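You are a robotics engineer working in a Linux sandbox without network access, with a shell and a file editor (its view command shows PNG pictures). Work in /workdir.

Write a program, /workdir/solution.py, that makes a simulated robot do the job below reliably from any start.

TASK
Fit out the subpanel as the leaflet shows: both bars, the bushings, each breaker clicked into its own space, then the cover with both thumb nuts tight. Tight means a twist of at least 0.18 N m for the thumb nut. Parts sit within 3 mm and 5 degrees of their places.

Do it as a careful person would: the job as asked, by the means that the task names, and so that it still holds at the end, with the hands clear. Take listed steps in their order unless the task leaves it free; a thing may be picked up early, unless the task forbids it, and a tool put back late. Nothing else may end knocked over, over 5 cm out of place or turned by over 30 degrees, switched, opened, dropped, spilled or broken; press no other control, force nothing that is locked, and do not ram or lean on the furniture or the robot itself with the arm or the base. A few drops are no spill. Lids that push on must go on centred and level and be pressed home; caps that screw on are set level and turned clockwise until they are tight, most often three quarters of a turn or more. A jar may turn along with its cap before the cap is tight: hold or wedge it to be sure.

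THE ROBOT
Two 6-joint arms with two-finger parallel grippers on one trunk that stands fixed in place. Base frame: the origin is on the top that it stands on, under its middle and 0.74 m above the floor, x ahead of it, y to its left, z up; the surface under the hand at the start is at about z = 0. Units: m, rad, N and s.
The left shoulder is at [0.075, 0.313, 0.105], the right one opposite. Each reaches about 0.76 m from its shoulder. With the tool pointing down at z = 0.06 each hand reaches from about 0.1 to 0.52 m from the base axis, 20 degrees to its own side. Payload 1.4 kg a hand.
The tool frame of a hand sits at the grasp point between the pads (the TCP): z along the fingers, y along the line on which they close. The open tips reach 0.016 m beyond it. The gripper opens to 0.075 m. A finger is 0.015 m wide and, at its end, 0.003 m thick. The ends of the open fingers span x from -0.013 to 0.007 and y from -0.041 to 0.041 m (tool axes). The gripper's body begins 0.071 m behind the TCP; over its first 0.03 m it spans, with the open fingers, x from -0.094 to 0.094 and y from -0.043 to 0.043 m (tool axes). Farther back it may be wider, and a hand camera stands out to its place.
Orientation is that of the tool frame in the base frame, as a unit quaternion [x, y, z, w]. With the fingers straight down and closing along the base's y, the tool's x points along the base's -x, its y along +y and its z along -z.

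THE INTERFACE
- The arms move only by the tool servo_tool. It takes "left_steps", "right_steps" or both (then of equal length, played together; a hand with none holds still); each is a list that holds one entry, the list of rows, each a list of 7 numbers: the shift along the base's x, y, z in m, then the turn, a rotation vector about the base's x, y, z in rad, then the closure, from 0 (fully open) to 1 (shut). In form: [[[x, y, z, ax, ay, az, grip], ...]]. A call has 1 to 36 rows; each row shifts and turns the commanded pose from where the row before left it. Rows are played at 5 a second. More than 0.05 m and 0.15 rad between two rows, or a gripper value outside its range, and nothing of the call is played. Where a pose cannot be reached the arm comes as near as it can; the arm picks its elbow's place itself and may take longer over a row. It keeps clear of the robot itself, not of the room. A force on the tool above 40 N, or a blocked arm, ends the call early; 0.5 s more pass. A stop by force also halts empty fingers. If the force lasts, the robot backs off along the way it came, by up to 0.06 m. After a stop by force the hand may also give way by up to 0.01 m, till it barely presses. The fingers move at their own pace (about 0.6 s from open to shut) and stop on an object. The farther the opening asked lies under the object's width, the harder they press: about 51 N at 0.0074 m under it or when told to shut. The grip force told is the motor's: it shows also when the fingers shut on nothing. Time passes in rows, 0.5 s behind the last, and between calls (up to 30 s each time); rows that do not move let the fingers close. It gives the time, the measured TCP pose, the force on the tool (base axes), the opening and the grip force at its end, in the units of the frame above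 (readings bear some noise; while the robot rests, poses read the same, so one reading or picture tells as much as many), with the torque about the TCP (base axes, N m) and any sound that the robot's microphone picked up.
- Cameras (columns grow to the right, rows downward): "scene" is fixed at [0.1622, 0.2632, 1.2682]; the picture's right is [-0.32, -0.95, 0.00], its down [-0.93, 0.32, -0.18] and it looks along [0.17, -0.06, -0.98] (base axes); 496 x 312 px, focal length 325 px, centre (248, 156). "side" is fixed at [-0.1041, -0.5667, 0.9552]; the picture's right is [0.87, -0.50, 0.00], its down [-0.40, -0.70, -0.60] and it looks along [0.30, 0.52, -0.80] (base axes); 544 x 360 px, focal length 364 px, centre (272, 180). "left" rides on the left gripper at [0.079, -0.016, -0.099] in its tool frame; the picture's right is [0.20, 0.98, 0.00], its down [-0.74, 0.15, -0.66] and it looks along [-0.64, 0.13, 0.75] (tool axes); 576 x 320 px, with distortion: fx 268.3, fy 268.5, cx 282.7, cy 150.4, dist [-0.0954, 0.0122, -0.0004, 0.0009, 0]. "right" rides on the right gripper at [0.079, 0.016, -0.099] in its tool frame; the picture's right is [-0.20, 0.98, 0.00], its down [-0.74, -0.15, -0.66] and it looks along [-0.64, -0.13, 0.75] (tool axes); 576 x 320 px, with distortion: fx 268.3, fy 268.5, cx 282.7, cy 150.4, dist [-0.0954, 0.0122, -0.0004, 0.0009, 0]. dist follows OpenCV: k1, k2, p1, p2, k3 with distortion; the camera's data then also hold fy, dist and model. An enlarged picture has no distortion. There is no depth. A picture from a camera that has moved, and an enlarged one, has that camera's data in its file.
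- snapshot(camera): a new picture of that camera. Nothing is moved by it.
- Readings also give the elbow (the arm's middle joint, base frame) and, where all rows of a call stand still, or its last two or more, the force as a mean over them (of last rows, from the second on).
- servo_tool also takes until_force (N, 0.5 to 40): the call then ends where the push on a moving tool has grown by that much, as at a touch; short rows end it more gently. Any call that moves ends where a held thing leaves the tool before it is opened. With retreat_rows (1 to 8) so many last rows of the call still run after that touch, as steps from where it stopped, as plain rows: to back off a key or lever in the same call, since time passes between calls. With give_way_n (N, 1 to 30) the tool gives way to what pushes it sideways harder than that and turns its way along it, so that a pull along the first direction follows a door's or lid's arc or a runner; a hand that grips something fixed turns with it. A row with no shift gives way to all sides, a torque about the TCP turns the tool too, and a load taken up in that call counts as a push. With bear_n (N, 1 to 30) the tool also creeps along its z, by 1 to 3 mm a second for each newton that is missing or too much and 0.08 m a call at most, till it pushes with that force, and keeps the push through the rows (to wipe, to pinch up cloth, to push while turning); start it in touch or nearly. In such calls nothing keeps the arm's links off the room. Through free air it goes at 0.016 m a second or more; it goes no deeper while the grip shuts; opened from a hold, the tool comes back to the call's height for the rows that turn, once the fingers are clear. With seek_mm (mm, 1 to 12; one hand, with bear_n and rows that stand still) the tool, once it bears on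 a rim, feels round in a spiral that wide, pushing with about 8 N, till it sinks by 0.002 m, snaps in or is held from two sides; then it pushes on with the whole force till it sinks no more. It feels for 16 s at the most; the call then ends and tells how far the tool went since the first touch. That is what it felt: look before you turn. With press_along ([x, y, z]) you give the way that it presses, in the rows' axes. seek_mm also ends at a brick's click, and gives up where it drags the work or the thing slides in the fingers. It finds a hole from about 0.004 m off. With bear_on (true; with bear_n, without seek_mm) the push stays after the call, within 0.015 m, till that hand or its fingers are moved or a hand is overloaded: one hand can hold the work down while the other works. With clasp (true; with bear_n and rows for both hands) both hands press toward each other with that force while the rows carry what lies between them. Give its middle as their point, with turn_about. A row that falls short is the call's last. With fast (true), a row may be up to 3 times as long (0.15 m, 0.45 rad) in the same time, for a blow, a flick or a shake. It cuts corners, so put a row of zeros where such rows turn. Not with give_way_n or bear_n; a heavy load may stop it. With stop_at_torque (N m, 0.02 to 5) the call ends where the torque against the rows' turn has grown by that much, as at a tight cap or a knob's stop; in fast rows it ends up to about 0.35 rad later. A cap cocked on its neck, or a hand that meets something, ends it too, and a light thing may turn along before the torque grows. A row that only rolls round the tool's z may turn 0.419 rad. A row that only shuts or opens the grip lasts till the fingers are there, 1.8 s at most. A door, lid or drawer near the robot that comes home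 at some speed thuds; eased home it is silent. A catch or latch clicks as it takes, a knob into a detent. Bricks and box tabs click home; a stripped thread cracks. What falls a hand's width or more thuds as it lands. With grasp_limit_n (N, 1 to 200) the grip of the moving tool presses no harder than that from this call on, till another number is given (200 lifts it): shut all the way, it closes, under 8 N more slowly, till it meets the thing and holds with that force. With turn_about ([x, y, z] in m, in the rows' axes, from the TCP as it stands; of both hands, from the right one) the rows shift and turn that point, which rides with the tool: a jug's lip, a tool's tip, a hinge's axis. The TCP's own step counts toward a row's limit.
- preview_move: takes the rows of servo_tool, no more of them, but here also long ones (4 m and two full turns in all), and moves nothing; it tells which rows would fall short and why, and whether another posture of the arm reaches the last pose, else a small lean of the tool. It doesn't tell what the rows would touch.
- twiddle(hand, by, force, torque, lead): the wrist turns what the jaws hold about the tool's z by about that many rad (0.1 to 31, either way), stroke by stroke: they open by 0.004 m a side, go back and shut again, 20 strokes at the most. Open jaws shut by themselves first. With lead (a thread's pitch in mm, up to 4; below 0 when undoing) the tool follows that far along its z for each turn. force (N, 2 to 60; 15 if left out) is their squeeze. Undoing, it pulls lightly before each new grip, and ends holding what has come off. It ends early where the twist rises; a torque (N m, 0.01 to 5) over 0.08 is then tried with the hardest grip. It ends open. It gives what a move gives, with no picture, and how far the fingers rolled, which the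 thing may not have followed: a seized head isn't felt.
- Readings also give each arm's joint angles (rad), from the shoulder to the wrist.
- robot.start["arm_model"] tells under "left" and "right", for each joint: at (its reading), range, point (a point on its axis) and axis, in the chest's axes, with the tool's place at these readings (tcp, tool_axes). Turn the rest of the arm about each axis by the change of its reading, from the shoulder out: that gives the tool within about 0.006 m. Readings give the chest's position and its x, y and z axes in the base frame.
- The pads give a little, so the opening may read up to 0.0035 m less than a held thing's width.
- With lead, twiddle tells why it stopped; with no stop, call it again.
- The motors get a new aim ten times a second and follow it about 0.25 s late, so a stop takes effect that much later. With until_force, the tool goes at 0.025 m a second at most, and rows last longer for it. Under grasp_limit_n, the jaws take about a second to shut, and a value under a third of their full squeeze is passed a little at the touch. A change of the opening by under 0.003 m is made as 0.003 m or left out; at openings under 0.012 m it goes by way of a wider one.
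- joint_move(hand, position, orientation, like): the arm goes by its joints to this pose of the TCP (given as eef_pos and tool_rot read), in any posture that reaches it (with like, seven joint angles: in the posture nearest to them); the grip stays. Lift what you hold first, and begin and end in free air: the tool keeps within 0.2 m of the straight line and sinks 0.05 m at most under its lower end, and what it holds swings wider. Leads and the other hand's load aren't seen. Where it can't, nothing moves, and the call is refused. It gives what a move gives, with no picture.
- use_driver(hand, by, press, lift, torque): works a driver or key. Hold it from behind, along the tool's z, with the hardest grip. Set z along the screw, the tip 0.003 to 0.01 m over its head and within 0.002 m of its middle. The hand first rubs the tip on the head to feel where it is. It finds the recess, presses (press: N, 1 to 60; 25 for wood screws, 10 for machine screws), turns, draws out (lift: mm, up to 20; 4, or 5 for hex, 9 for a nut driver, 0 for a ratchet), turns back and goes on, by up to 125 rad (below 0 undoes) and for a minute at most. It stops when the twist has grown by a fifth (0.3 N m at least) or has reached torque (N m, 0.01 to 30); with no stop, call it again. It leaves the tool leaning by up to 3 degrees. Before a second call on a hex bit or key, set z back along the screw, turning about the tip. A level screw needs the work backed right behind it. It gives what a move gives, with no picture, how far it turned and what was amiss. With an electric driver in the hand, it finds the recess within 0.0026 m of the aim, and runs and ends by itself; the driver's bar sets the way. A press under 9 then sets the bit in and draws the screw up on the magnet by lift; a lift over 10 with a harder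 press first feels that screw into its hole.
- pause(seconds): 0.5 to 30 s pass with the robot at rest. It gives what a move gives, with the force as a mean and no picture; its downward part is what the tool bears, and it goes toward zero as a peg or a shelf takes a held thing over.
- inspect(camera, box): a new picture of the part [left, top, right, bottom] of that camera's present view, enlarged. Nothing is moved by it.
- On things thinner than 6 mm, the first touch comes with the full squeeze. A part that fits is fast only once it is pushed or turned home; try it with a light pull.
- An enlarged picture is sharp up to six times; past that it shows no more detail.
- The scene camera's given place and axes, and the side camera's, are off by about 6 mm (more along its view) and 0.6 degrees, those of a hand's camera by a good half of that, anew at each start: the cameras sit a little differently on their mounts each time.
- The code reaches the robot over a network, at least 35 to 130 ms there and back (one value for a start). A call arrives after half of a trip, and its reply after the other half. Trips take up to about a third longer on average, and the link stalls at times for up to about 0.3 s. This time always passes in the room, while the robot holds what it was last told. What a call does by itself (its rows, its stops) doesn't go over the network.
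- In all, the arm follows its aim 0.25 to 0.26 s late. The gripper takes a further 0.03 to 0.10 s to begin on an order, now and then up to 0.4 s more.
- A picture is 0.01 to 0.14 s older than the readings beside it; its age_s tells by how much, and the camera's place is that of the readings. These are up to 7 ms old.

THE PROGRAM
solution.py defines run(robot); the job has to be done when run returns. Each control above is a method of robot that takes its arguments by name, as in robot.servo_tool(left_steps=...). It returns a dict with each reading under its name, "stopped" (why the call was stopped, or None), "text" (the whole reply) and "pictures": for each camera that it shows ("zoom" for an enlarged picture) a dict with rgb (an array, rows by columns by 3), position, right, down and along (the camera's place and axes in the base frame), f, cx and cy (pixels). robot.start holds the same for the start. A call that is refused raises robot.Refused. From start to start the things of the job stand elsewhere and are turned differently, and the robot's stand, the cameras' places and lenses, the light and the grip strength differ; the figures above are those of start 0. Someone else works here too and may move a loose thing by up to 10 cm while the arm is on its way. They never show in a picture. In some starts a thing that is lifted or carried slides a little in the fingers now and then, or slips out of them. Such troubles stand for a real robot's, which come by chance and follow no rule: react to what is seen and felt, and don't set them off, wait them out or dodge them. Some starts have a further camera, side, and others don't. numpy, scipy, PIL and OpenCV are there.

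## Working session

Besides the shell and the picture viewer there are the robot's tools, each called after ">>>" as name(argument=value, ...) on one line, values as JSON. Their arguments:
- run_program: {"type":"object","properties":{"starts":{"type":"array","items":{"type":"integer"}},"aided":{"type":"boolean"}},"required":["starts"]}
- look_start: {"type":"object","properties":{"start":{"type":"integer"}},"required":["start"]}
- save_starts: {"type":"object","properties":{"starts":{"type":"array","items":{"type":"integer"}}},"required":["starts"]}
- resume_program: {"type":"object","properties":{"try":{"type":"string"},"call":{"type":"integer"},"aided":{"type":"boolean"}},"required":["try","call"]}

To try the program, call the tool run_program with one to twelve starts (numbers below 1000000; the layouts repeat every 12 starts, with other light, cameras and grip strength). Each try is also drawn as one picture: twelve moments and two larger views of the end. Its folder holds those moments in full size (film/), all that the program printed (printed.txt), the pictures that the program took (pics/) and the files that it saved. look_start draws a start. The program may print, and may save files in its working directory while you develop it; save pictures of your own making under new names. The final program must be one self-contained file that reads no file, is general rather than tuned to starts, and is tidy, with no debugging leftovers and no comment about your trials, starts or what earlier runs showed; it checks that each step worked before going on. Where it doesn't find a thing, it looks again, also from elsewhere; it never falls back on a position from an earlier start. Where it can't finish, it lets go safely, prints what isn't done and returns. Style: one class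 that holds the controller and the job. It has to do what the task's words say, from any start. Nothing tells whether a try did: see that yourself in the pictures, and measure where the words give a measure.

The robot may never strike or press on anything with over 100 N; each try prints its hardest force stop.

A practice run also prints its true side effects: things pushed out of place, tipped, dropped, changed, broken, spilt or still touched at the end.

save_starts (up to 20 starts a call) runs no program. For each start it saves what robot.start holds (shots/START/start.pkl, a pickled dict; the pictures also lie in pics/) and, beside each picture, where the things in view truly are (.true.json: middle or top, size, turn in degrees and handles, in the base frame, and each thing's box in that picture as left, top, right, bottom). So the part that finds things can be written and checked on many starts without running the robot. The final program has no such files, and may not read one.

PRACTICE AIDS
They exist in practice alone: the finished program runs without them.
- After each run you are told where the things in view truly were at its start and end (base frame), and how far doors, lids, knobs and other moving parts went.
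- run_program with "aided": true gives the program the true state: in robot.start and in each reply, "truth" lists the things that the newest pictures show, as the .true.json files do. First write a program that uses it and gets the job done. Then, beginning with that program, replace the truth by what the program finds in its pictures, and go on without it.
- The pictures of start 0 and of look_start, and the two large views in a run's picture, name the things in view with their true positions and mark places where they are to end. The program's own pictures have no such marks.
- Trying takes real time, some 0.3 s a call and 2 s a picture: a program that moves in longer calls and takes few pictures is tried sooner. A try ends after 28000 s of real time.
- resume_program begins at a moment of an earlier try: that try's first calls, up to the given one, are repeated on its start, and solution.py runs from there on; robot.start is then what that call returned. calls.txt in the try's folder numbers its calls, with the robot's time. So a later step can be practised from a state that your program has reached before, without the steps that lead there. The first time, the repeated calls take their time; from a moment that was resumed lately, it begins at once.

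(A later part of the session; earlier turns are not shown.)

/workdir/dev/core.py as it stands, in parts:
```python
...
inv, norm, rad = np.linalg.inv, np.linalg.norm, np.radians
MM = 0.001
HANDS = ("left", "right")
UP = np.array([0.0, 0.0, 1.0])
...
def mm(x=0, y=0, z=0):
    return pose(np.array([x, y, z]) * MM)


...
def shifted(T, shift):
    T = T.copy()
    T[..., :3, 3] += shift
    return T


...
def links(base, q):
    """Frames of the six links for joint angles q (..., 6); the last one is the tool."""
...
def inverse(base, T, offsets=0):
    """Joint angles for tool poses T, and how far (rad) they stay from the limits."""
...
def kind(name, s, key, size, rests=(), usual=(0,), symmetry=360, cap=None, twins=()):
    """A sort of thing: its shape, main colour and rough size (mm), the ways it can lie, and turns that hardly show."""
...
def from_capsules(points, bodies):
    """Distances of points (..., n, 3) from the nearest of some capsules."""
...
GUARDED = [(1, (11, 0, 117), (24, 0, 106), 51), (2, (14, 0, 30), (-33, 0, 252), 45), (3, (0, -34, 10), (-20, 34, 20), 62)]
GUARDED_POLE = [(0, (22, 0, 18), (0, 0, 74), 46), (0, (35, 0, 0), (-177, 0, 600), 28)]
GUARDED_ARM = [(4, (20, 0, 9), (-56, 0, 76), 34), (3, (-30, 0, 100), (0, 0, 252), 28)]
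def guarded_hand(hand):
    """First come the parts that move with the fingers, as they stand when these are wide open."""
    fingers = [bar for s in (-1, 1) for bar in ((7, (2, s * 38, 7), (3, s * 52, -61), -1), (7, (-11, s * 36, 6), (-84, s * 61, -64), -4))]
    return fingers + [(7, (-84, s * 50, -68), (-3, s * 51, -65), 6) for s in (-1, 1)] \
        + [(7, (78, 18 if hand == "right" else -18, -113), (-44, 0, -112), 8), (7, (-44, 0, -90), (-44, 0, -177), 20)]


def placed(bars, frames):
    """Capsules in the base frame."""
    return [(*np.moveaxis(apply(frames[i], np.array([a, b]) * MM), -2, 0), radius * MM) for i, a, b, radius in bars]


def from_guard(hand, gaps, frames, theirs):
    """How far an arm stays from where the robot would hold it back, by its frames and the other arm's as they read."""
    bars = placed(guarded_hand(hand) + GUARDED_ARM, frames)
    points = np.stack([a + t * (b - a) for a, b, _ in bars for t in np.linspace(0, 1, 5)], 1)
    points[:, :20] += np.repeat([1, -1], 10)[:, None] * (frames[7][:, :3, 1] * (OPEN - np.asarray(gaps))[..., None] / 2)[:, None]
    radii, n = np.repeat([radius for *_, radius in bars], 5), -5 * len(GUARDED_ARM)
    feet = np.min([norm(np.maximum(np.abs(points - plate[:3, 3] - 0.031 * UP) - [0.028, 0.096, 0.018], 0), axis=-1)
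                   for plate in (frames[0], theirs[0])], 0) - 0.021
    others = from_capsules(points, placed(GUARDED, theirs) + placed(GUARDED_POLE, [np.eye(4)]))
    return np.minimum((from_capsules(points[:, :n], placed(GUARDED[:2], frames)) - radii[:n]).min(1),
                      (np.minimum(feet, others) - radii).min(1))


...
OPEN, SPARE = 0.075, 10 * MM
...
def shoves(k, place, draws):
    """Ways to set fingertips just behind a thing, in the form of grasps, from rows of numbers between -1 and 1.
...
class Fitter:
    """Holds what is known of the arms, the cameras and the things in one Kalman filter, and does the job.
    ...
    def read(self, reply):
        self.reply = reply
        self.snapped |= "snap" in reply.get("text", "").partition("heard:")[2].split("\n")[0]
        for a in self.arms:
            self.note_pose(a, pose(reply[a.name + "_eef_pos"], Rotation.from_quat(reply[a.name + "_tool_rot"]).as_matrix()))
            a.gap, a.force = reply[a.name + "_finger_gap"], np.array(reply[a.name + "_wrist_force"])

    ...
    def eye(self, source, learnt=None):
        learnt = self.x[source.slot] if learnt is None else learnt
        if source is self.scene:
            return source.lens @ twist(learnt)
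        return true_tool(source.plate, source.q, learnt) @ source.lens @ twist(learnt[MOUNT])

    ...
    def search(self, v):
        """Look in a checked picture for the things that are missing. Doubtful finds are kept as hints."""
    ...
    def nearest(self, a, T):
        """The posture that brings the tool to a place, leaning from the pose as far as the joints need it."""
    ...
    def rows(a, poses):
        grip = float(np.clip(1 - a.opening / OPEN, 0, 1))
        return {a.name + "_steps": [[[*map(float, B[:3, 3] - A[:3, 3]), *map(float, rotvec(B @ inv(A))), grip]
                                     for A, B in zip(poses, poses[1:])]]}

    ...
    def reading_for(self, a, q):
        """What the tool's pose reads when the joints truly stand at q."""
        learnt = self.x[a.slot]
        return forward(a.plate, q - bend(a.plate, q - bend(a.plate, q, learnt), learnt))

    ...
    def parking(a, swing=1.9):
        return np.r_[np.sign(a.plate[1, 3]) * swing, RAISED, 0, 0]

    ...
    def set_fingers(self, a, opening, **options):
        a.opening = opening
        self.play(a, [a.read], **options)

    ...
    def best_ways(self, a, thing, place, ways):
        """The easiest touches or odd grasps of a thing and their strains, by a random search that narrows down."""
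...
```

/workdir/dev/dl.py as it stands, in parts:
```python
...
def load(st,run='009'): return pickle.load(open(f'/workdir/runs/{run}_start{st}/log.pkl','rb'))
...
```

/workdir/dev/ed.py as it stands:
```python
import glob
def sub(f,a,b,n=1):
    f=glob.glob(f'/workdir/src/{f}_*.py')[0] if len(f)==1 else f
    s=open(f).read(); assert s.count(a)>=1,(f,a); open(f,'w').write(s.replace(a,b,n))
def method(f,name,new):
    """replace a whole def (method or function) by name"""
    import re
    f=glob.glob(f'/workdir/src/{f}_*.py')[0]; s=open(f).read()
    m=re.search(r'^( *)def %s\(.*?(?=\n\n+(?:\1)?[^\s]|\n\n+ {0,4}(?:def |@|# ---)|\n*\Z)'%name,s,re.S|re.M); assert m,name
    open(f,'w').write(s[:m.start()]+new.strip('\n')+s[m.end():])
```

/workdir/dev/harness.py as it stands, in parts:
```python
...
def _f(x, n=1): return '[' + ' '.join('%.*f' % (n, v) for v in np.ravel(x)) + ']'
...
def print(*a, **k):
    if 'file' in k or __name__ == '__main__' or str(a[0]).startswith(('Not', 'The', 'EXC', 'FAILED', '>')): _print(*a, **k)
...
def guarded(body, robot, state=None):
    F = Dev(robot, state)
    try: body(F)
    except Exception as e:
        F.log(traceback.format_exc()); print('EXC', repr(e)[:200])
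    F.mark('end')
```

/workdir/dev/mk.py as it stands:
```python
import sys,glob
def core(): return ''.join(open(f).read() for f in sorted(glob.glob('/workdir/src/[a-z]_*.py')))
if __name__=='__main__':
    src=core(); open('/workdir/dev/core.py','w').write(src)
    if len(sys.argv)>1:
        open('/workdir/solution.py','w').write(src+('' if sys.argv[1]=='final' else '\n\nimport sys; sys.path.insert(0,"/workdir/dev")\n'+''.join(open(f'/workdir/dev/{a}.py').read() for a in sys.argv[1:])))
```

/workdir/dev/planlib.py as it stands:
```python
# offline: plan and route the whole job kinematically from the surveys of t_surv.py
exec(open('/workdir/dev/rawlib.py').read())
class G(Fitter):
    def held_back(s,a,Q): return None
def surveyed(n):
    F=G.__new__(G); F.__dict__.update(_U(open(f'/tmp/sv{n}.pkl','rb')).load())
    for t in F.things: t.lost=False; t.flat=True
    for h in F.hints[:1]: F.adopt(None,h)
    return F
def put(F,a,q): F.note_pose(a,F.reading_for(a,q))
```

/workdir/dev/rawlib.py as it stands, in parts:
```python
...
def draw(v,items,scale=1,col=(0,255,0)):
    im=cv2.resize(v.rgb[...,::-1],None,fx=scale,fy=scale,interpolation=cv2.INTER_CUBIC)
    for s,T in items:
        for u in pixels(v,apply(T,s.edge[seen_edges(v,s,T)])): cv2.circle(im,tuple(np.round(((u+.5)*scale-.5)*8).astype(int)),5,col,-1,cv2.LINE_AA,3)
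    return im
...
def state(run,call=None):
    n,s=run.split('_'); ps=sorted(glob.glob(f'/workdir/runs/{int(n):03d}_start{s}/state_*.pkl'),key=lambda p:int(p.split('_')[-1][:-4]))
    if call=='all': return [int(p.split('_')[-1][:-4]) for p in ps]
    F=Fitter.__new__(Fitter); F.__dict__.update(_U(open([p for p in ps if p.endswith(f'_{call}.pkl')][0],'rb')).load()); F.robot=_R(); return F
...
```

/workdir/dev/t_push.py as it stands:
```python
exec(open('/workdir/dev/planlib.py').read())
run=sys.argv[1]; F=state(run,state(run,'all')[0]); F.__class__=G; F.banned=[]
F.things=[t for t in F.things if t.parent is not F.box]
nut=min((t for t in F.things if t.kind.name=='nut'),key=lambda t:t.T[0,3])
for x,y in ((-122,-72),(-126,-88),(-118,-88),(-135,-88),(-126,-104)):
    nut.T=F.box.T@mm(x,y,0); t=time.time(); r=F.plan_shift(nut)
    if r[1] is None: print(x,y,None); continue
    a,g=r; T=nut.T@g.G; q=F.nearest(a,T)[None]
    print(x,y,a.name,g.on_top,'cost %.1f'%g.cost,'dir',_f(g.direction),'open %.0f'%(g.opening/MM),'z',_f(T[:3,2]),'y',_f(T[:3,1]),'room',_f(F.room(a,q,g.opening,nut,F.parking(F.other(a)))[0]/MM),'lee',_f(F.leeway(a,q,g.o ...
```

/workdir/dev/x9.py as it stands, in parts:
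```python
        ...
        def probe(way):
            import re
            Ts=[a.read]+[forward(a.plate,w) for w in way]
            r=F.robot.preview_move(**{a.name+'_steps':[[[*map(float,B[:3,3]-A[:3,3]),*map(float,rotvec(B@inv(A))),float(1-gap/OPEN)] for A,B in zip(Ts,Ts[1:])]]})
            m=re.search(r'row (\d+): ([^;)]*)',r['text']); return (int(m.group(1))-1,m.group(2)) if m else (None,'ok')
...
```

```bash
cd /workdir/dev; export OMP_NUM_THREADS=1 OPENBLAS_NUM_THREADS=1; cat > /tmp/t.py <<'E'
exec(open('/workdir/dev/planlib.py').read())
D=pickle.load(open('/workdir/runs/049_start214/probe.pkl','rb')); F=state('48_214',175); a=F.arms[1]
def parts(gap,q):
    frames=[a.plate]+links(a.plate,q[None]); bars=placed(guarded_hand('right'),frames)
    P=np.stack([p+t*(r-p) for p,r,_ in bars for t in np.linspace(0,1,5)],1); P[:,:20]+=np.repeat([1,-1],10)[:,None]*(frames[7][:,:3,1]*(OPEN-gap)/2)[:,None]
    R=np.repeat([r for *_,r in bars],5); feet=norm(np.maximum(np.abs(P-a.plate[:3,3]-0.031*UP)-[0.028,0.096,0.018],0),axis=-1)-0.021
    M=np.array([feet[0]-R]+[from_capsules(P,[c])[0]-R for c in placed(GUARDED[:2],frames)]); i,j=np.unravel_index(M.argmin(),M.shape)
    return ['foot','base','upper'][i]+'/'+['fing','slant','fing','slant','palm','palm','cam','wrist'][j//5]+str(j%5)
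G={}
for gap,T,q,L,text in D:
    m=re.search(r"row 2: the arm would meet[^;]*; short by ([\d.]+) m",text); G.setdefault(parts(gap,q),[]).append((L/MM,float(m[1])/MM if m else 0,gap))
print(len(D))
for k,v in sorted(G.items()): print(k,' '.join('%.0f:%s'%(L,'%.0f'%s if s else 'ok') for L,s,g in sorted(v)))
E
python3 /tmp/t.py
```

```text
280
base/cam0 -7:26 -7:26 -7:26 -7:26
base/cam1 -7:ok -7:ok -7:ok -7:ok -6:11 -3:ok -3:ok -3:ok -3:ok -3:18 1:ok
base/cam2 -11:36 -11:36 -11:36 -11:37
base/palm1 3:ok 3:ok 3:ok
base/palm2 -11:ok -11:ok -11:ok -11:ok -8:ok -8:ok -8:ok -8:ok -3:ok -3:ok -3:ok -3:ok 3:ok 4:ok 4:ok 4:ok 4:ok
base/palm3 -11:ok -11:ok -11:ok -11:ok -9:ok -9:ok -9:ok -9:ok -5:ok -5:ok -5:ok -5:ok -2:ok -2:ok -2:ok -2:ok
base/palm4 -13:ok -13:7 -12:15 -12:15 -12:20 -12:24 -11:16 -11:ok -11:8 -11:ok -11:ok -11:ok -11:ok -11:ok -10:ok -10:ok -10:ok -10:ok -9:ok -9:ok -9:ok -9:ok -9:ok -8:ok -8:ok -8:ok -8:ok -8:ok -8:ok -8:ok -8:ok -8:7 -8:ok -8:ok -8:ok -8:ok -7:ok -7:ok -7:ok -7:16 -6:ok -6:ok -6:ok -6:ok -6:ok -6:ok -6:ok -6:ok -5:ok -5:ok -5:ok -5:ok -5:ok -4:ok -4:ok -4:ok -4:ok -4:ok -4:ok -4:ok -4:ok -3:ok -3:ok -3:ok -3:ok -1:ok 0:ok 0:ok 0:ok 0:ok 0:ok 0:ok 0:ok 0:ok 0:ok 0:ok 0:ok 2:ok 2:ok 2:ok 2:ok 5:ok 5:ok 5:ok 5:ok 5:ok 5:ok 5:ok 5:ok 5:ok 5:ok 5:ok
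base/slant3 -1:4
foot/fing0 -12:23 -12:ok -11:ok -9:ok -8:ok -8:9 -7:ok -4:ok -4:4 -3:ok -2:ok -2:8 -1:ok -1:ok -1:ok 0:ok 1:ok 1:ok 2:ok 2:ok 3:ok 5:ok 5:ok
foot/fing1 -11:30 -5:ok 0:ok 2:ok
foot/fing2 -13:ok -11:29 -11:14 -9:17 -9:29 -8:7 -5:4 -5:14 -4:ok -1:4 1:4
foot/fing3 -12:24 -8:19 -7:18 -6:13 -5:12
foot/palm0 -12:26
foot/palm3 -6:ok -6:11 -4:ok -4:ok -4:ok 2:ok 2:ok 2:ok 4:ok
foot/palm4 -9:13 -9:16 -4:ok -4:7 3:ok 3:ok 3:ok
foot/slant0 -8:23
foot/slant1 -13:17 -12:15 -12:4 -12:28 -10:15 -9:ok -8:4 -6:7 -5:ok -5:13 -4:4 -3:4 -3:ok -0:ok 3:ok 5:ok
foot/slant2 -8:13 -8:5 -6:ok -6:ok -1:7 4:ok
upper/cam0 -13:34 -13:34 -13:35 -13:35 -11:14 -11:14 -10:15 -10:15 -10:15 -10:15 -8:13 -8:13 -8:14 -8:14 -8:23 -7:23 -7:23 -7:25 -3:8 -3:8 -3:8 -3:8 -0:4 -0:4 -0:4 -0:4 1:5 1:6 1:6 1:6 1:5 2:5 2:5 2:5 2:6 2:ok 2:ok 2:ok 2:ok 2:ok 3:ok 3:ok 3:ok 4:ok 4:ok 4:ok 4:ok 5:ok
upper/cam1 -4:29
```

```bash
cd /workdir/dev; grep -l "GUARD\|preview_move" *.py | tr '\n' ' '; ls -la /workdir/runs/*/*.pkl | grep -v "state_\|moves" | awk '{print $5,$9}' | tail -12
```

```text
core.py x12.py x7.py x9.py 12349422 /workdir/runs/009_start4/log.pkl
12349422 /workdir/runs/009_start5/log.pkl
12349422 /workdir/runs/009_start9/log.pkl
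5486194 /workdir/runs/030_start120/probe.pkl
343041 /workdir/runs/031_start120/probe.pkl
337278 /workdir/runs/031_start122/probe.pkl
9961331 /workdir/runs/032_start108/tips.pkl
9961331 /workdir/runs/032_start111/tips.pkl
9961331 /workdir/runs/032_start115/tips.pkl
511219 /workdir/runs/036_start142/near.pkl
1424573 /workdir/runs/041_start142/gap.pkl
121939 /workdir/runs/049_start214/probe.pkl
```

```bash
cd /workdir/dev; cat x7.py | cut -c1-220; cat x9.py | cut -c1-220; ls -t *.py | head -40 | tr '\n' ' '; grep -l "probe.pkl\|near.pkl" *.py /tmp/*.py
```

```text
def body(F):
    a=F.arms[1]; F.travel(F.arms[0],F.parking(F.arms[0]),alone=True); rng=np.random.default_rng(0); out=[]
    F.travel(a,F.nearest(a,pose([0.19,-0.38,0.14])@DOWN))
    for gap in (0.0,0.036):
        F.set_fingers(a,gap); F.settle(a,F.tool(a)); n=0
        while n<170:
            z=leaning(rng,1,45); y=np.cross(z,rng.normal(size=(1,3))); T=axes_of(y/norm(y),z)[0]; T[:3,3]=[rng.uniform(0.10,0.16),rng.uniform(-0.43,-0.33),rng.uniform(0.015,0.05)]
            q,l,m=F.reach(a,T[None])
            if m[0]<0: continue
            d=rng.normal(size=3)*0.3+[0.7,0,0.5]; d/=norm(d)
            Q=np.array([F.nearest(a,shifted(T,h*MM*d)) for h in np.arange(36,-1,-2)]); lee=F.leeway(a,Q,gap)
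            if not(lee[0]>0.012 and lee[-1]<-0.004): continue
            pre=np.linspace(F.posture(a),Q[0],9)[1:-1]
            if F.leeway(a,pre,gap).min()<0.012: continue
            n+=1; txt=F.robot.preview_move(**F.rows(a,[a.read]+[F.reading_for(a,q) for q in np.vstack([pre,Q])]))['text']
            s=re.search(r"row (\d+): the arm would meet[^;]*; short by ([\d.]+) m", txt)
            out.append((gap,Q,lee,s and int(s[1])-8,s and float(s[2]),[F.reading_for(a,q) for q in Q]))
    pickle.dump(out,open('gap.pkl','wb'))
    for gap in (0.0,0.036):
        e=[o[2][max(o[3],0)]+o[4] for o in out if o[0]==gap and o[3] is not None]; print('>',gap,len(e),_f(np.percentile(e,[0,5,25,50,75,95,100])/MM), 'passed',_f(np.percentile([o[2].min() for o in out if o[0]==gap and o
def run(robot): guarded(body,robot,'/workdir/runs/033_start142/state_105.pkl')
def body(F):
    rows={}
    for a in F.arms:
        q0=a.q; up=np.r_[q0[0],RAISED,0,0]; way=list(np.linspace(q0,up,9)[1:])+list(np.linspace(up,F.parking(a),19)[1:])
        Ts=[a.read]+[forward(a.plate,q) for q in way]
        rows[a.name+'_steps']=[[[*map(float,B[:3,3]-A[:3,3]),*map(float,rotvec(B@inv(A))),0.] for A,B in zip(Ts,Ts[1:])]]
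    F.read(F.robot.servo_tool(**rows,fast=True))
    rng=np.random.default_rng(int(abs(F.reply['right_eef_pos'][0])*1e4)); out=[]; t0=time.time()
    while time.time()-t0<900:
        a=F.arms[rng.integers(2)]; s=np.sign(a.plate[1,3]); n=400
        p=np.c_[rng.uniform(-.1,.45,n),s*rng.uniform(-.35,.6,n),rng.uniform(.02,.14,n)]
        T=turn(2,rng.uniform(0,6.3,n))@turn(0,rad(65)*np.sqrt(rng.random(n)))@turn(2,rng.uniform(0,6.3,n))@DOWN; T[:,:3,3]=p
        q,m=inverse(a.plate,T); q=q[m>0.06]
        if not len(q): continue
        gap=rng.choice([0.02,0.035,0.05,0.07]); a.base=a.plate; b=F.other(a); b.base=b.plate
        room,low=F.room(a,q,gap,beside=b.q,most=.05); q=q[(room<0.02)&(room>-0.03)&(low>0.012)]
        def probe(way):
            import re
            Ts=[a.read]+[forward(a.plate,w) for w in way]
            r=F.robot.preview_move(**{a.name+'_steps':[[[*map(float,B[:3,3]-A[:3,3]),*map(float,rotvec(B@inv(A))),float(1-gap/OPEN)] for A,B in zip(Ts,Ts[1:])]]})
            m=re.search(r'row (\d+): ([^;)]*)',r['text']); return (int(m.group(1))-1,m.group(2)) if m else (None,'ok')
        for goal in q[:3]:
            up=np.r_[goal[0],-0.1,1.2,1.2,0,goal[5]]; swing=np.linspace(a.q,up,11)[1:]; down=np.linspace(up,goal,27)[1:]
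            k,why=probe(np.vstack([swing,down]))
            if k is None: out.append((a.name,goal,None,gap,b.q,why))
            elif k>11:
                g,h=down[k-11],down[k-10]; fine=np.linspace(g,h+(h-g)*.2,13)[1:]
                k,why=probe(np.vstack([swing,np.linspace(up,g,15)[1:],fine]))
                if k is not None and k>=24: out.append((a.name,np.vstack([g,fine])[k-24],fine[k-24],gap,b.q,why))
    pickle.dump((out,[a.plate for a in F.arms]),open('probe.pkl','wb')); print(len(out))
def run(robot): guarded(body,robot)
core.py x12.py t_push.py harness.py e1.py pushlib.py t_route.py t_route2.py x11.py sab.py t_plan.py phys.py fish.py planlib.py loclib.py t_twin.py x7.py rawlib.py why.py full.py t_surv.py x10.py t_keep3.py t_keep2.py x9.py t_keep.py x8.py t_vote.py t_cal2.py t_foot.py t_cal3.py t_cal.py t_held.py x6.py lag.py x5.py x4.py x3.py x2.py ov.py t_keep.py
t_keep2.py
x12.py
x9.py
/tmp/n6.py
/tmp/n7.py
/tmp/t.py
/tmp/t2.py
```

```bash
cd /workdir/dev; export OMP_NUM_THREADS=1 OPENBLAS_NUM_THREADS=1; cat > guardlib.py <<'E'
exec(open('/workdir/dev/planlib.py').read())
F=state('48_214',175); PL={a.name:a.plate for a in F.arms}; OTH={'left':'right','right':'left'}
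PK={a.name:F.parking(a) for a in F.arms}
DATA=[]  # hand, q, gap, other q, kind (0 boundary, 1 ok, -1 blocked)
for f in ('031_start120','031_start122'):
    out,_=pickle.load(open(f'/workdir/runs/{f}/probe.pkl','rb'))
    for h,q,q2,gap,bq,why_ in out:
        if q2 is None: DATA.append((h,q,gap,bq,1))
        elif 'meet' in why_: DATA.append((h,(q+q2)/2,gap,bq,0))
for gap,Q,lee,row,short,Ts in pickle.load(open('/workdir/runs/041_start142/gap.pkl','rb')):
    q=inverse(PL['right'],np.array(Ts))[0]
    if row is None: DATA.append(('right',q[-1],gap,PK['left'],1))
    elif row>=1: DATA.append(('right',q[max(0,row-int(round(short/0.002)))],gap,PK['left'],0))
for gap,T,q,L,text in pickle.load(open('/workdir/runs/049_start214/probe.pkl','rb')):
    m=re.search(r"row 2: the arm would meet[^;]*; short by ([\d.]+) m",text)
    if 'row 1:' not in text: DATA.append(('right',q,gap,PK['left'],-1 if m else 1))
SET={}
for h in HANDS:
    d=[x for x in DATA if x[0]==h]; SET[h]=NS(q=np.array([x[1] for x in d]),gap=np.array([x[2] for x in d]),kind=np.array([x[4] for x in d]))
    SET[h].frames=[PL[h]]+links(PL[h],SET[h].q); SET[h].theirs=[PL[OTH[h]]]+links(PL[OTH[h]],np.array([x[3] for x in d]))
KIND=np.concatenate([SET[h].kind for h in HANDS])
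def leeways(): return np.concatenate([from_guard(h,s.gap,s.frames,s.theirs) for h,s in SET.items()])
def pairs():
    out=[]
    for h,s in SET.items():
        gh=guarded_hand(h); bars=placed(gh+GUARDED_ARM,s.frames); P=np.stack([p+t*(r-p) for p,r,_ in bars for t in np.linspace(0,1,5)],1)
        P[:,:20]+=np.repeat([1,-1],10)[:,None]*(s.frames[7][:,:3,1]*(OPEN-s.gap)[:,None]/2)[:,None]; R=np.repeat([r for *_,r in bars],5)
        feet=np.min([norm(np.maximum(np.abs(P-p[:3,3]-0.031*UP)-[0.028,0.096,0.018],0),axis=-1) for p in PL.values()],0)-0.021
        own=np.array([from_capsules(P,[c]) for c in placed(GUARDED[:2],s.frames)]); own[:,:,-10:]=1
        M=np.array([feet,*own,from_capsules(P,placed(GUARDED,s.theirs)),from_capsules(P,placed(GUARDED_POLE,[np.eye(4)]))])-R
        for m in np.moveaxis(M,1,0):
            i,j=np.unravel_index(m.argmin(),m.shape); out.append(['foot','base','upper','other','pole'][i]+'/'+['fing','slant','fing','slant','palm','palm','cam','wrist','arm','arm'][j//5])
    return np.array(out)
def report():
    L=leeways()/MM; P=pairs()
    for p in sorted(set(P)):
        b=L[(P==p)&(KIND==0)]; ok=L[(P==p)&(KIND==1)]; bl=L[(P==p)&(KIND==-1)]
        if len(b)>5 or (ok<-4).any(): print('%-12s n%3d'%(p,len(b)),_f(np.percentile(b,[5,25,50,75,95]),0) if len(b) else '','ok<-4: %d min %.0f'%((ok<-4).sum(),ok.min(initial=9)),'blocked>2: %d'%(bl>2).sum())
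E
cat > /tmp/t.py <<'E'
exec(open('/workdir/dev/guardlib.py').read()); report()
E
python3 /tmp/t.py
```

```text
base/cam     n104 [-2 2 3 5 8] ok<-4: 5 min -10 blocked>2: 0
base/fing    n 15 [-1 -0 2 5 10] ok<-4: 0 min -1 blocked>2: 0
base/palm    n285 [-3 -1 0 2 5] ok<-4: 116 min -20 blocked>2: 0
base/wrist   n  6 [-2 -1 0 1 2] ok<-4: 0 min 2 blocked>2: 0
foot/cam     n 25 [-3 -1 0 2 6] ok<-4: 3 min -9 blocked>2: 0
foot/fing    n145 [-9 -3 1 7 19] ok<-4: 118 min -20 blocked>2: 0
foot/palm    n 63 [-8 -1 1 4 15] ok<-4: 11 min -16 blocked>2: 0
foot/slant   n 51 [-9 -4 -1 1 14] ok<-4: 14 min -11 blocked>2: 0
other/arm    n124 [-22 -18 -13 -5 1] ok<-4: 4 min -9 blocked>2: 0
other/cam    n 19 [-20 -15 -9 5 10] ok<-4: 3 min -8 blocked>2: 0
other/fing   n 34 [-16 -6 1 6 16] ok<-4: 0 min 9 blocked>2: 0
other/palm   n152 [-18 -14 -9 -3 12] ok<-4: 4 min -6 blocked>2: 0
other/slant  n  7 [-14 -8 -7 6 8] ok<-4: 2 min -5 blocked>2: 0
pole/arm     n 55 [-7 -4 -2 0 9] ok<-4: 2 min -6 blocked>2: 0
pole/cam     n290 [-16 -2 1 3 7] ok<-4: 3 min -10 blocked>2: 0
pole/fing    n247 [-13 -2 1 8 17] ok<-4: 0 min -3 blocked>2: 0
pole/palm    n327 [-5 -1 1 3 10] ok<-4: 0 min -3 blocked>2: 0
pole/slant   n 35 [-6 -2 3 6 16] ok<-4: 0 min 1 blocked>2: 0
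pole/wrist   n  6 [-1 -1 -0 -0 0] ok<-4: 0 min 7 blocked>2: 0
upper/cam    n262 [-3 -0 1 3 6] ok<-4: 38 min -18 blocked>2: 4
upper/palm   n 55 [-2 -0 2 6 11] ok<-4: 0 min -0 blocked>2: 0
```

```bash
cd /workdir/dev; export OMP_NUM_THREADS=1 OPENBLAS_NUM_THREADS=1; cat > /tmp/t.py <<'E'
exec(open('/workdir/dev/guardlib.py').read())
L=leeways()/MM; P=pairs(); i0=0
for h,s in SET.items():
    n=len(s.q); l,p,k=L[i0:i0+n],P[i0:i0+n],s.kind; i0+=n
    if h=='left': continue
    bars=placed(guarded_hand(h)[4:6],s.frames); pts=np.stack([a+t*(b-a) for a,b,_ in bars for t in np.linspace(0,1,9)],1)
    c=placed(GUARDED[:1],s.frames); j=from_capsules(pts,c).argmin(1); near=pts[np.arange(n),j]
    loc=np.einsum('nij,nj->ni',inv(s.frames[1])[:,:3,:3],near-s.frames[1][:,:3,3])/MM
    sel=p=='base/palm'
    print('frame1 z of origin',s.frames[1][0,2,3])
    for z0 in range(50,170,15):
        for y0,y1 in ((0,15),(15,30),(30,70)):
            m=sel&(loc[:,2]>=z0)&(loc[:,2]<z0+15)&(np.abs(loc[:,1])>=y0)&(np.abs(loc[:,1])<y1)
            b=l[m&(k==0)]; ok=l[m&(k==1)]
            if m.sum()>2: print('z',z0,'|y|',y0,'bnd n%d'%len(b),_f(np.percentile(b,[10,50,90]),0) if len(b) else '','ok n%d'%len(ok),_f(np.percentile(ok,[0,20]),0) if len(ok) else '')
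E
python3 /tmp/t.py
```

```text
frame1 z of origin 0.0
z 65 |y| 0 bnd n0  ok n2 [-6 -6]
z 65 |y| 15 bnd n4 [0 1 3] ok n4 [-8 -6]
z 65 |y| 30 bnd n0  ok n4 [5 5]
z 80 |y| 0 bnd n1 [-7 -7 -7] ok n22 [-17 -14]
z 80 |y| 15 bnd n5 [0 2 3] ok n17 [-15 -8]
z 80 |y| 30 bnd n0  ok n13 [-10 2]
z 95 |y| 0 bnd n17 [-3 0 1] ok n51 [-19 -12]
z 95 |y| 15 bnd n8 [-2 -0 1] ok n25 [-17 -15]
z 95 |y| 30 bnd n8 [-1 -0 7] ok n19 [-9 1]
z 110 |y| 0 bnd n12 [0 1 2] ok n32 [-20 -15]
z 110 |y| 15 bnd n15 [-3 -1 5] ok n14 [-15 -11]
z 110 |y| 30 bnd n16 [-3 -1 2] ok n26 [-1 3]
z 125 |y| 0 bnd n16 [-1 -1 6] ok n22 [-20 2]
z 125 |y| 15 bnd n13 [-2 -1 1] ok n10 [4 4]
z 125 |y| 30 bnd n10 [-2 -1 3] ok n22 [2 9]
z 140 |y| 0 bnd n16 [-0 2 4] ok n10 [4 6]
z 140 |y| 15 bnd n5 [-1 1 9] ok n4 [9 9]
z 140 |y| 30 bnd n2 [-2 -1 -0] ok n8 [1 2]
z 155 |y| 0 bnd n4 [-0 3 5] ok n8 [1 4]
z 155 |y| 15 bnd n2 [-4 -4 -4] ok n2 [8 8]
```

```bash
cd /workdir/dev; export OMP_NUM_THREADS=1 OPENBLAS_NUM_THREADS=1; sed -i 's/DATA.append((h,q,gap,bq,1))/DATA.append((h,q,OPEN,bq,1))/; s/DATA.append((h,(q+q2)\/2,gap,bq,0))/DATA.append((h,(q+q2)\/2,OPEN,bq,0))/' guardlib.py; cat > /tmp/t.py <<'E'
exec(open('/workdir/dev/guardlib.py').read())
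L=leeways()/MM; P=pairs(); GAP=np.concatenate([s.gap for s in SET.values()])
for p in ('base/palm','foot/fing','foot/slant','foot/palm','upper/cam','base/cam','pole/fing','pole/palm'):
    for g in sorted(set(GAP)):
        m=(P==p)&(GAP==g); b=L[m&(KIND==0)]; ok=L[m&(KIND==1)]; bl=L[m&(KIND==-1)]
        if m.sum()>4: print(p,g,'bnd n%d'%len(b),_f(np.percentile(b,[10,50,90]),0) if len(b) else '','ok n%d'%len(ok),_f(np.percentile(ok,[0,20]),0) if len(ok) else '','bl',_f(np.sort(bl)[-4:],0))
E
python3 /tmp/t.py
```

```text
base/palm 0.0 bnd n2 [-11 -9 -7] ok n75 [-20 -15] bl [-12 -12 -11]
base/palm 0.031 bnd n0  ok n5 [-11 -8] bl [-12 -12 -11 -8]
base/palm 0.036 bnd n5 [-12 -7 -6] ok n41 [-17 -13] bl []
base/palm 0.075 bnd n205 [-2 -0 2] ok n307 [-3 4] bl [-7]
foot/fing 0.0 bnd n18 [-9 -2 0] ok n41 [-17 -12] bl [-8 -1]
foot/fing 0.031 bnd n0  ok n3 [-9 -6] bl [-12 -9 -9 1]
foot/fing 0.036 bnd n18 [-8 -5 1] ok n69 [-20 -14] bl []
foot/fing 0.045 bnd n0  ok n2 [-1 -1] bl [-8 -6 -5 -4]
foot/fing 0.075 bnd n136 [-4 -0 4] ok n139 [-7 1] bl [-7 -5 -5 -2]
foot/slant 0.0 bnd n6 [-6 -4 -1] ok n6 [-9 -8] bl [-12 -8]
foot/slant 0.031 bnd n0  ok n3 [-6 -4] bl [-10 -8 -6]
foot/slant 0.036 bnd n11 [-5 -2 0] ok n1 [-5 -5] bl []
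foot/slant 0.045 bnd n0  ok n2 [-6 -5] bl [-12 -8 -4 -3]
foot/slant 0.075 bnd n58 [-4 -1 5] ok n63 [-6 1] bl [-8 -5 -1]
foot/palm 0.0 bnd n1 [-9 -9 -9] ok n11 [-16 -11] bl [-12 -9]
foot/palm 0.031 bnd n0  ok n3 [-4 -1] bl [-9 -6 -4]
foot/palm 0.075 bnd n39 [-3 1 6] ok n73 [-8 1] bl []
upper/cam 0.0 bnd n4 [1 3 3] ok n25 [-18 -12] bl [-3 -0 1 2]
upper/cam 0.031 bnd n0  ok n3 [2 3] bl [-3 -0 1 2]
upper/cam 0.036 bnd n5 [1 2 5] ok n16 [-16 -13] bl []
upper/cam 0.045 bnd n0  ok n3 [2 3] bl [-3 -0 1 2]
upper/cam 0.075 bnd n249 [-2 1 4] ok n333 [-1 8] bl [-0 1 1 2]
base/cam 0.0 bnd n1 [5 5 5] ok n2 [-10 -9] bl [-11 -7 -6]
base/cam 0.075 bnd n103 [-0 3 7] ok n300 [-5 9] bl [-11 -7 -3]
pole/fing 0.075 bnd n328 [-5 -2 1] ok n75 [-5 5] bl []
pole/palm 0.075 bnd n227 [-4 0 5] ok n87 [-3 2] bl []
```

```bash
cd /workdir/dev; export OMP_NUM_THREADS=1 OPENBLAS_NUM_THREADS=1; cat > e1.py <<'E'
exec(open('ed.py').read())
sub('e','''    fingers = [bar for s in (-1, 1) for bar in ((7, (2, s * 38, 7), (3, s * 52, -61), -1), (7, (-11, s * 36, 6), (-84, s * 61, -64), -4))]
    return fingers + [(7, (-84, s * 50, -68), (-3, s * 51, -65), 6) for s in (-1, 1)] \\
''','''    fingers = [bar for s in (-1, 1) for bar in ((7, (2, s * 38, 7), (3, s * 52, -61), -1), (7, (-11, s * 36, 6), (-84, s * 61, -64), -4),
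                                                (7, (-84, s * 50, -68), (-3, s * 51, -65), 6))]
    return fingers + [(7, (-84, s * 41, -68), (-3, s * 41, -65), 6) for s in (-1, 1)] \\
''')
sub('e','points[:, :20] += np.repeat([1, -1], 10)','points[:, :30] += np.repeat([1, -1], 15)')
sub('guardlib.py','P[:,:20]+=np.repeat([1,-1],10)','P[:,:30]+=np.repeat([1,-1],15)')
sub('guardlib.py',"['fing','slant','fing','slant','palm','palm',","['fing','slant','palm','fing','slant','palm','palm','palm',")
E
python3 e1.py; python3 mk.py; python3 /tmp/t.py | grep -v "0.075\|upper"; (python3 t_push.py 48_214 > /tmp/p1.txt 2>&1 & python3 t_push.py 48_226 > /tmp/p2.txt 2>&1; wait); cat /tmp/p1.txt /tmp/p2.txt
```

```text
base/palm 0.0 bnd n2 [-6 -5 -3] ok n65 [-13 -8] bl [-13 -11 -7 -6]
base/palm 0.036 bnd n4 [-4 -3 -0] ok n36 [-11 -5] bl []
foot/fing 0.0 bnd n18 [-9 -2 0] ok n46 [-17 -12] bl [-8 -1]
foot/fing 0.031 bnd n0  ok n3 [-9 -6] bl [-12 -9 -9 1]
foot/fing 0.036 bnd n20 [-8 -5 1] ok n74 [-20 -14] bl []
foot/fing 0.045 bnd n0  ok n2 [-1 -1] bl [-8 -6 -5 -4]
foot/slant 0.0 bnd n6 [-6 -4 -1] ok n10 [-9 -8] bl [-12 -12 -8]
foot/slant 0.031 bnd n0  ok n5 [-6 -1] bl [-8 -7 -6 -5]
foot/slant 0.036 bnd n11 [-5 -2 0] ok n1 [-5 -5] bl []
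foot/slant 0.045 bnd n0  ok n3 [-6 -5] bl [-12 -8 -4 -3]
foot/palm 0.0 bnd n1 [-5 -5 -5] ok n10 [-7 -6] bl []
base/cam 0.0 bnd n1 [5 5 5] ok n3 [-10 -8] bl [-11 -8 -7]
-122 -72 right True cost 4.0 dir [-0.1 -1.0 0.0] open 0 z [-0.0 -0.1 -1.0] y [1.0 -0.1 -0.0] room [2.3] lee [1.6] t 5 grasp inf
-126 -88 right True cost 3.9 dir [-0.1 -1.0 0.0] open 0 z [-0.1 -0.3 -0.9] y [1.0 -0.1 -0.1] room [3.2] lee [4.0] t 5 grasp inf
-118 -88 right True cost 4.1 dir [0.0 -1.0 0.0] open 75 z [-0.1 0.0 -1.0] y [0.5 -0.8 -0.1] room [5.1] lee [8.6] t 6 grasp inf
-135 -88 None
-126 -104 right False cost 1.7 dir [-0.2 -1.0 0.0] open 42 z [-0.0 -0.3 -1.0] y [1.0 0.0 -0.0] room [2.9] lee [3.1] t 6 grasp 1.0
-122 -72 right True cost 4.1 dir [-0.4 -0.9 0.0] open 0 z [-0.1 0.0 -1.0] y [0.9 -0.3 -0.1] room [2.3] lee [1.8] t 5 grasp inf
-126 -88 right False cost 1.8 dir [-0.0 -1.0 0.0] open 41 z [-0.1 -0.1 -1.0] y [1.0 -0.1 -0.1] room [0.7] lee [-2.3] t 5 grasp inf
-118 -88 right True cost 3.8 dir [0.0 -1.0 0.0] open 0 z [0.1 0.2 -1.0] y [0.5 -0.9 -0.1] room [2.4] lee [2.0] t 6 grasp inf
-135 -88 None
-126 -104 right True cost 3.6 dir [0.2 -1.0 0.0] open 0 z [-0.2 0.1 -1.0] y [0.1 -1.0 -0.1] room [5.6] lee [10.0] t 6 grasp 1.1
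```

```bash
cd /workdir/dev; export OMP_NUM_THREADS=1 OPENBLAS_NUM_THREADS=1; cat > t_cand.py <<'E'
exec(open('/workdir/dev/planlib.py').read())
F=state('48_214',175); F.__class__=G; F.banned=[]; a=F.arms[1]; park=F.parking(F.arms[0])
nut=min((t for t in F.things if t.kind.name=='nut'),key=lambda t:t.T[0,3]); nut.T=F.box.T@mm(-122,-72,0)
lee=Fitter.leeway; out=[]
G.leeway=lambda s,*x,**k: lee(s,*x,**k)+0.011
def down(k,place,d):
    d=d.copy(); d[:,6]=-0.449+0.09*d[:,6]; r=shoves(k,place,d)
    for g in r: g.draw=g.draw.copy(); g.draw[6]=(g.draw[6]+0.449)/0.09
    return r
nut.flat=False
for name,ways in (('grasp',odd_grasps),('push',down)):
    for rep in range(5):
        c=F.best_ways(a,nut,nut.T,ways)
        for g,s in c[:24:4]:
            T=nut.T@g.pick; q=F.nearest(a,T); L=lee(F,a,q[None],g.opening,park)[0]
            out.append((name,g.opening,F.reading_for(a,q),L,T,g.cost))
        if c: g=c[0][0]; T=nut.T@g.pick; print(name,'open %.0f'%(g.opening/MM),_f(T[:3,2]),_f(T[:3,1]),'cost %.1f %.1f'%(g.cost,c[0][1]),'lee %.1f'%(out[-len(c[:24:4])][3]/MM),_f(getattr(g,'direction',0)))
pickle.dump(out,open('/tmp/cand.pkl','wb'))
E
python3 t_cand.py; cat > x12.py <<'E'
def body(F):
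    a = F.arms[1]; res = {}
    for name, gap, R, L, T, cost in sorted(pickle.load(open('/tmp/cand.pkl', 'rb')), key=lambda c: c[1]):
        if abs(gap - a.gap) > 0.002: F.set_fingers(a, gap)
        text = F.robot.preview_move(**F.rows(a, [a.read, shifted(R, [0.03, -0.04, 0.04]), shifted(R, [0.01, -0.01, 0.01]), R]))['text']
        m = re.search(r"row (\d): ([^;]*); short by ([\d.]+) m", text)
        res.setdefault(name, []).append('%.0f(%.0f):%s' % (L / MM, gap / MM, '%.0f' % (float(m[3]) / MM) + ('' if 'meet' in m[2] else '?') if m else 'ok'))
    for k, v in res.items(): print('>', k, *v)
def run(robot): guarded(body, robot, '/workdir/runs/048_start214/state_175.pkl')
E
python3 mk.py harness x12
```

```text
grasp open 34 [0.3 0.0 -0.9] [0.4 0.9 0.2] cost 2.3 2.7 lee -12.9 [0.0]
grasp open 36 [0.3 0.1 -0.9] [0.4 0.9 0.2] cost 2.7 2.3 lee -11.7 [0.0]
grasp open 34 [0.3 -0.0 -0.9] [0.5 0.9 0.2] cost 2.1 2.7 lee -13.5 [0.0]
grasp open 34 [0.3 -0.0 -0.9] [0.5 0.9 0.2] cost 2.2 2.4 lee -12.4 [0.0]
grasp open 37 [0.3 0.0 -1.0] [0.5 0.9 0.2] cost 2.6 2.3 lee -11.3 [0.0]
push open 75 [0.2 0.2 -1.0] [1.0 0.0 0.2] cost 0.2 0.9 lee -4.0 [-0.3 -1.0 0.0]
push open 48 [0.1 0.0 -1.0] [0.9 0.3 0.1] cost 0.2 1.0 lee -5.1 [0.1 -1.0 0.0]
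push open 49 [0.0 0.1 -1.0] [1.0 0.3 0.1] cost 0.2 0.8 lee -3.5 [0.0 -1.0 0.0]
push open 53 [0.0 0.0 -1.0] [0.9 0.3 0.0] cost 0.2 0.8 lee -4.9 [0.3 -1.0 0.0]
push open 54 [0.1 0.1 -1.0] [0.9 0.3 0.1] cost 0.2 0.9 lee -5.9 [0.0 -1.0 0.0]
```

>>> resume_program(try="048_start214", call=175)

```text
start 214: the program ran to its end; ended at 298 s after 63 calls; force stops 0; side effects: none; picture: runs/050_start214/film.png
truly, at the start (base frame, m): neutral bar middle [0.352, 0.245, 0.008], turned 142.0 degrees; ground bar middle [0.574, -0.039, 0.008], turned -7.0 degrees; cable bushing middle [0.511, 0.014, 0.013], turned 105.0 degrees; cable bushing middle [0.42, -0.367, 0.013], turned -109.0 degrees; cable bushing middle [0.449, -0.287, 0.013], turned 121.0 degrees; subpanel cover middle [0.235, 0.011, 0.02], turned -167.0 degrees; orange double breaker middle [0.212, -0.808, 0.025], turned -131.0 degrees; yellow breaker middle [0.292, -0.503, 0.012], turned 175.0 degrees; white breaker middle [0.396, -0.644, 0.012], turned 84.0 degrees; blue breaker middle [0.296, -0.595, 0.012], turned 98.0 degrees; yellow breaker middle [0.355, -0.799, 0.012], turned -64.0 degrees; yellow breaker middle [0.117, -0.697, 0.012], turned 175.0 degrees; white breaker middle [0.099, -0.557, 0.012], turned -104.0 degrees; thumb nut middle [0.123, -0.373, 0.008], turned 149.0 degrees; thumb nut middle [0.43, -0.487, 0.008], turned 102.0 degrees
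truly, at the end (base frame, m): neutral bar middle [0.352, 0.245, 0.008], turned 142.0 degrees; ground bar middle [0.574, -0.039, 0.008], turned -7.0 degrees; cable bushing middle [0.511, 0.014, 0.013], turned 105.0 degrees; cable bushing middle [0.42, -0.367, 0.013], turned -109.0 degrees; cable bushing middle [0.449, -0.287, 0.013], turned 121.0 degrees; subpanel cover middle [0.235, 0.011, 0.02], turned -167.0 degrees; orange double breaker middle [0.212, -0.808, 0.025], turned -131.0 degrees; yellow breaker middle [0.292, -0.503, 0.012], turned 175.0 degrees; white breaker middle [0.396, -0.644, 0.012], turned 84.0 degrees; blue breaker middle [0.296, -0.595, 0.012], turned 98.0 degrees; yellow breaker middle [0.355, -0.799, 0.012], turned -64.0 degrees; yellow breaker middle [0.117, -0.697, 0.012], turned 175.0 degrees; white breaker middle [0.099, -0.557, 0.012], turned -104.0 degrees; thumb nut middle [0.108, -0.39, 0.008], turned 158.0 degrees; thumb nut middle [0.43, -0.487, 0.008], turned 102.0 degrees
> grasp -14(34):12 -12(34):12 -13(34):12 -10(35):12 -10(36):13 -11(36):13 -12(36):13 -13(36):12 -12(36):12 -14(36):13 -11(36):12 -11(36):12 -14(37):12 -15(37):10 -11(37):11 -12(37):12 -11(37):11 -14(37):11 -13(37):11 -14(37):12 -14(38):10 -13(38):12 -13(38):11 -13(38):12 -9(39):12
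> push -6(40):4 -7(45):6 -5(48):10 -3(49):6 -6(50):6 -8(52):19 -5(53):9 -8(54):7 -6(54):11 -7(55):7 -8(56):8 -7(75):13 -4(75):12 -7(75):13 -6(75):12 -4(75):11 -8(75):13 -7(75):12 -6(75):12 -7(75):13 -7(75):12 -7(75):13 -5(75):13 -6(75):11 -6(75):14 -6(75):12 -7(75):9 -6(75):14 -8(75):28 -8(75):13
```

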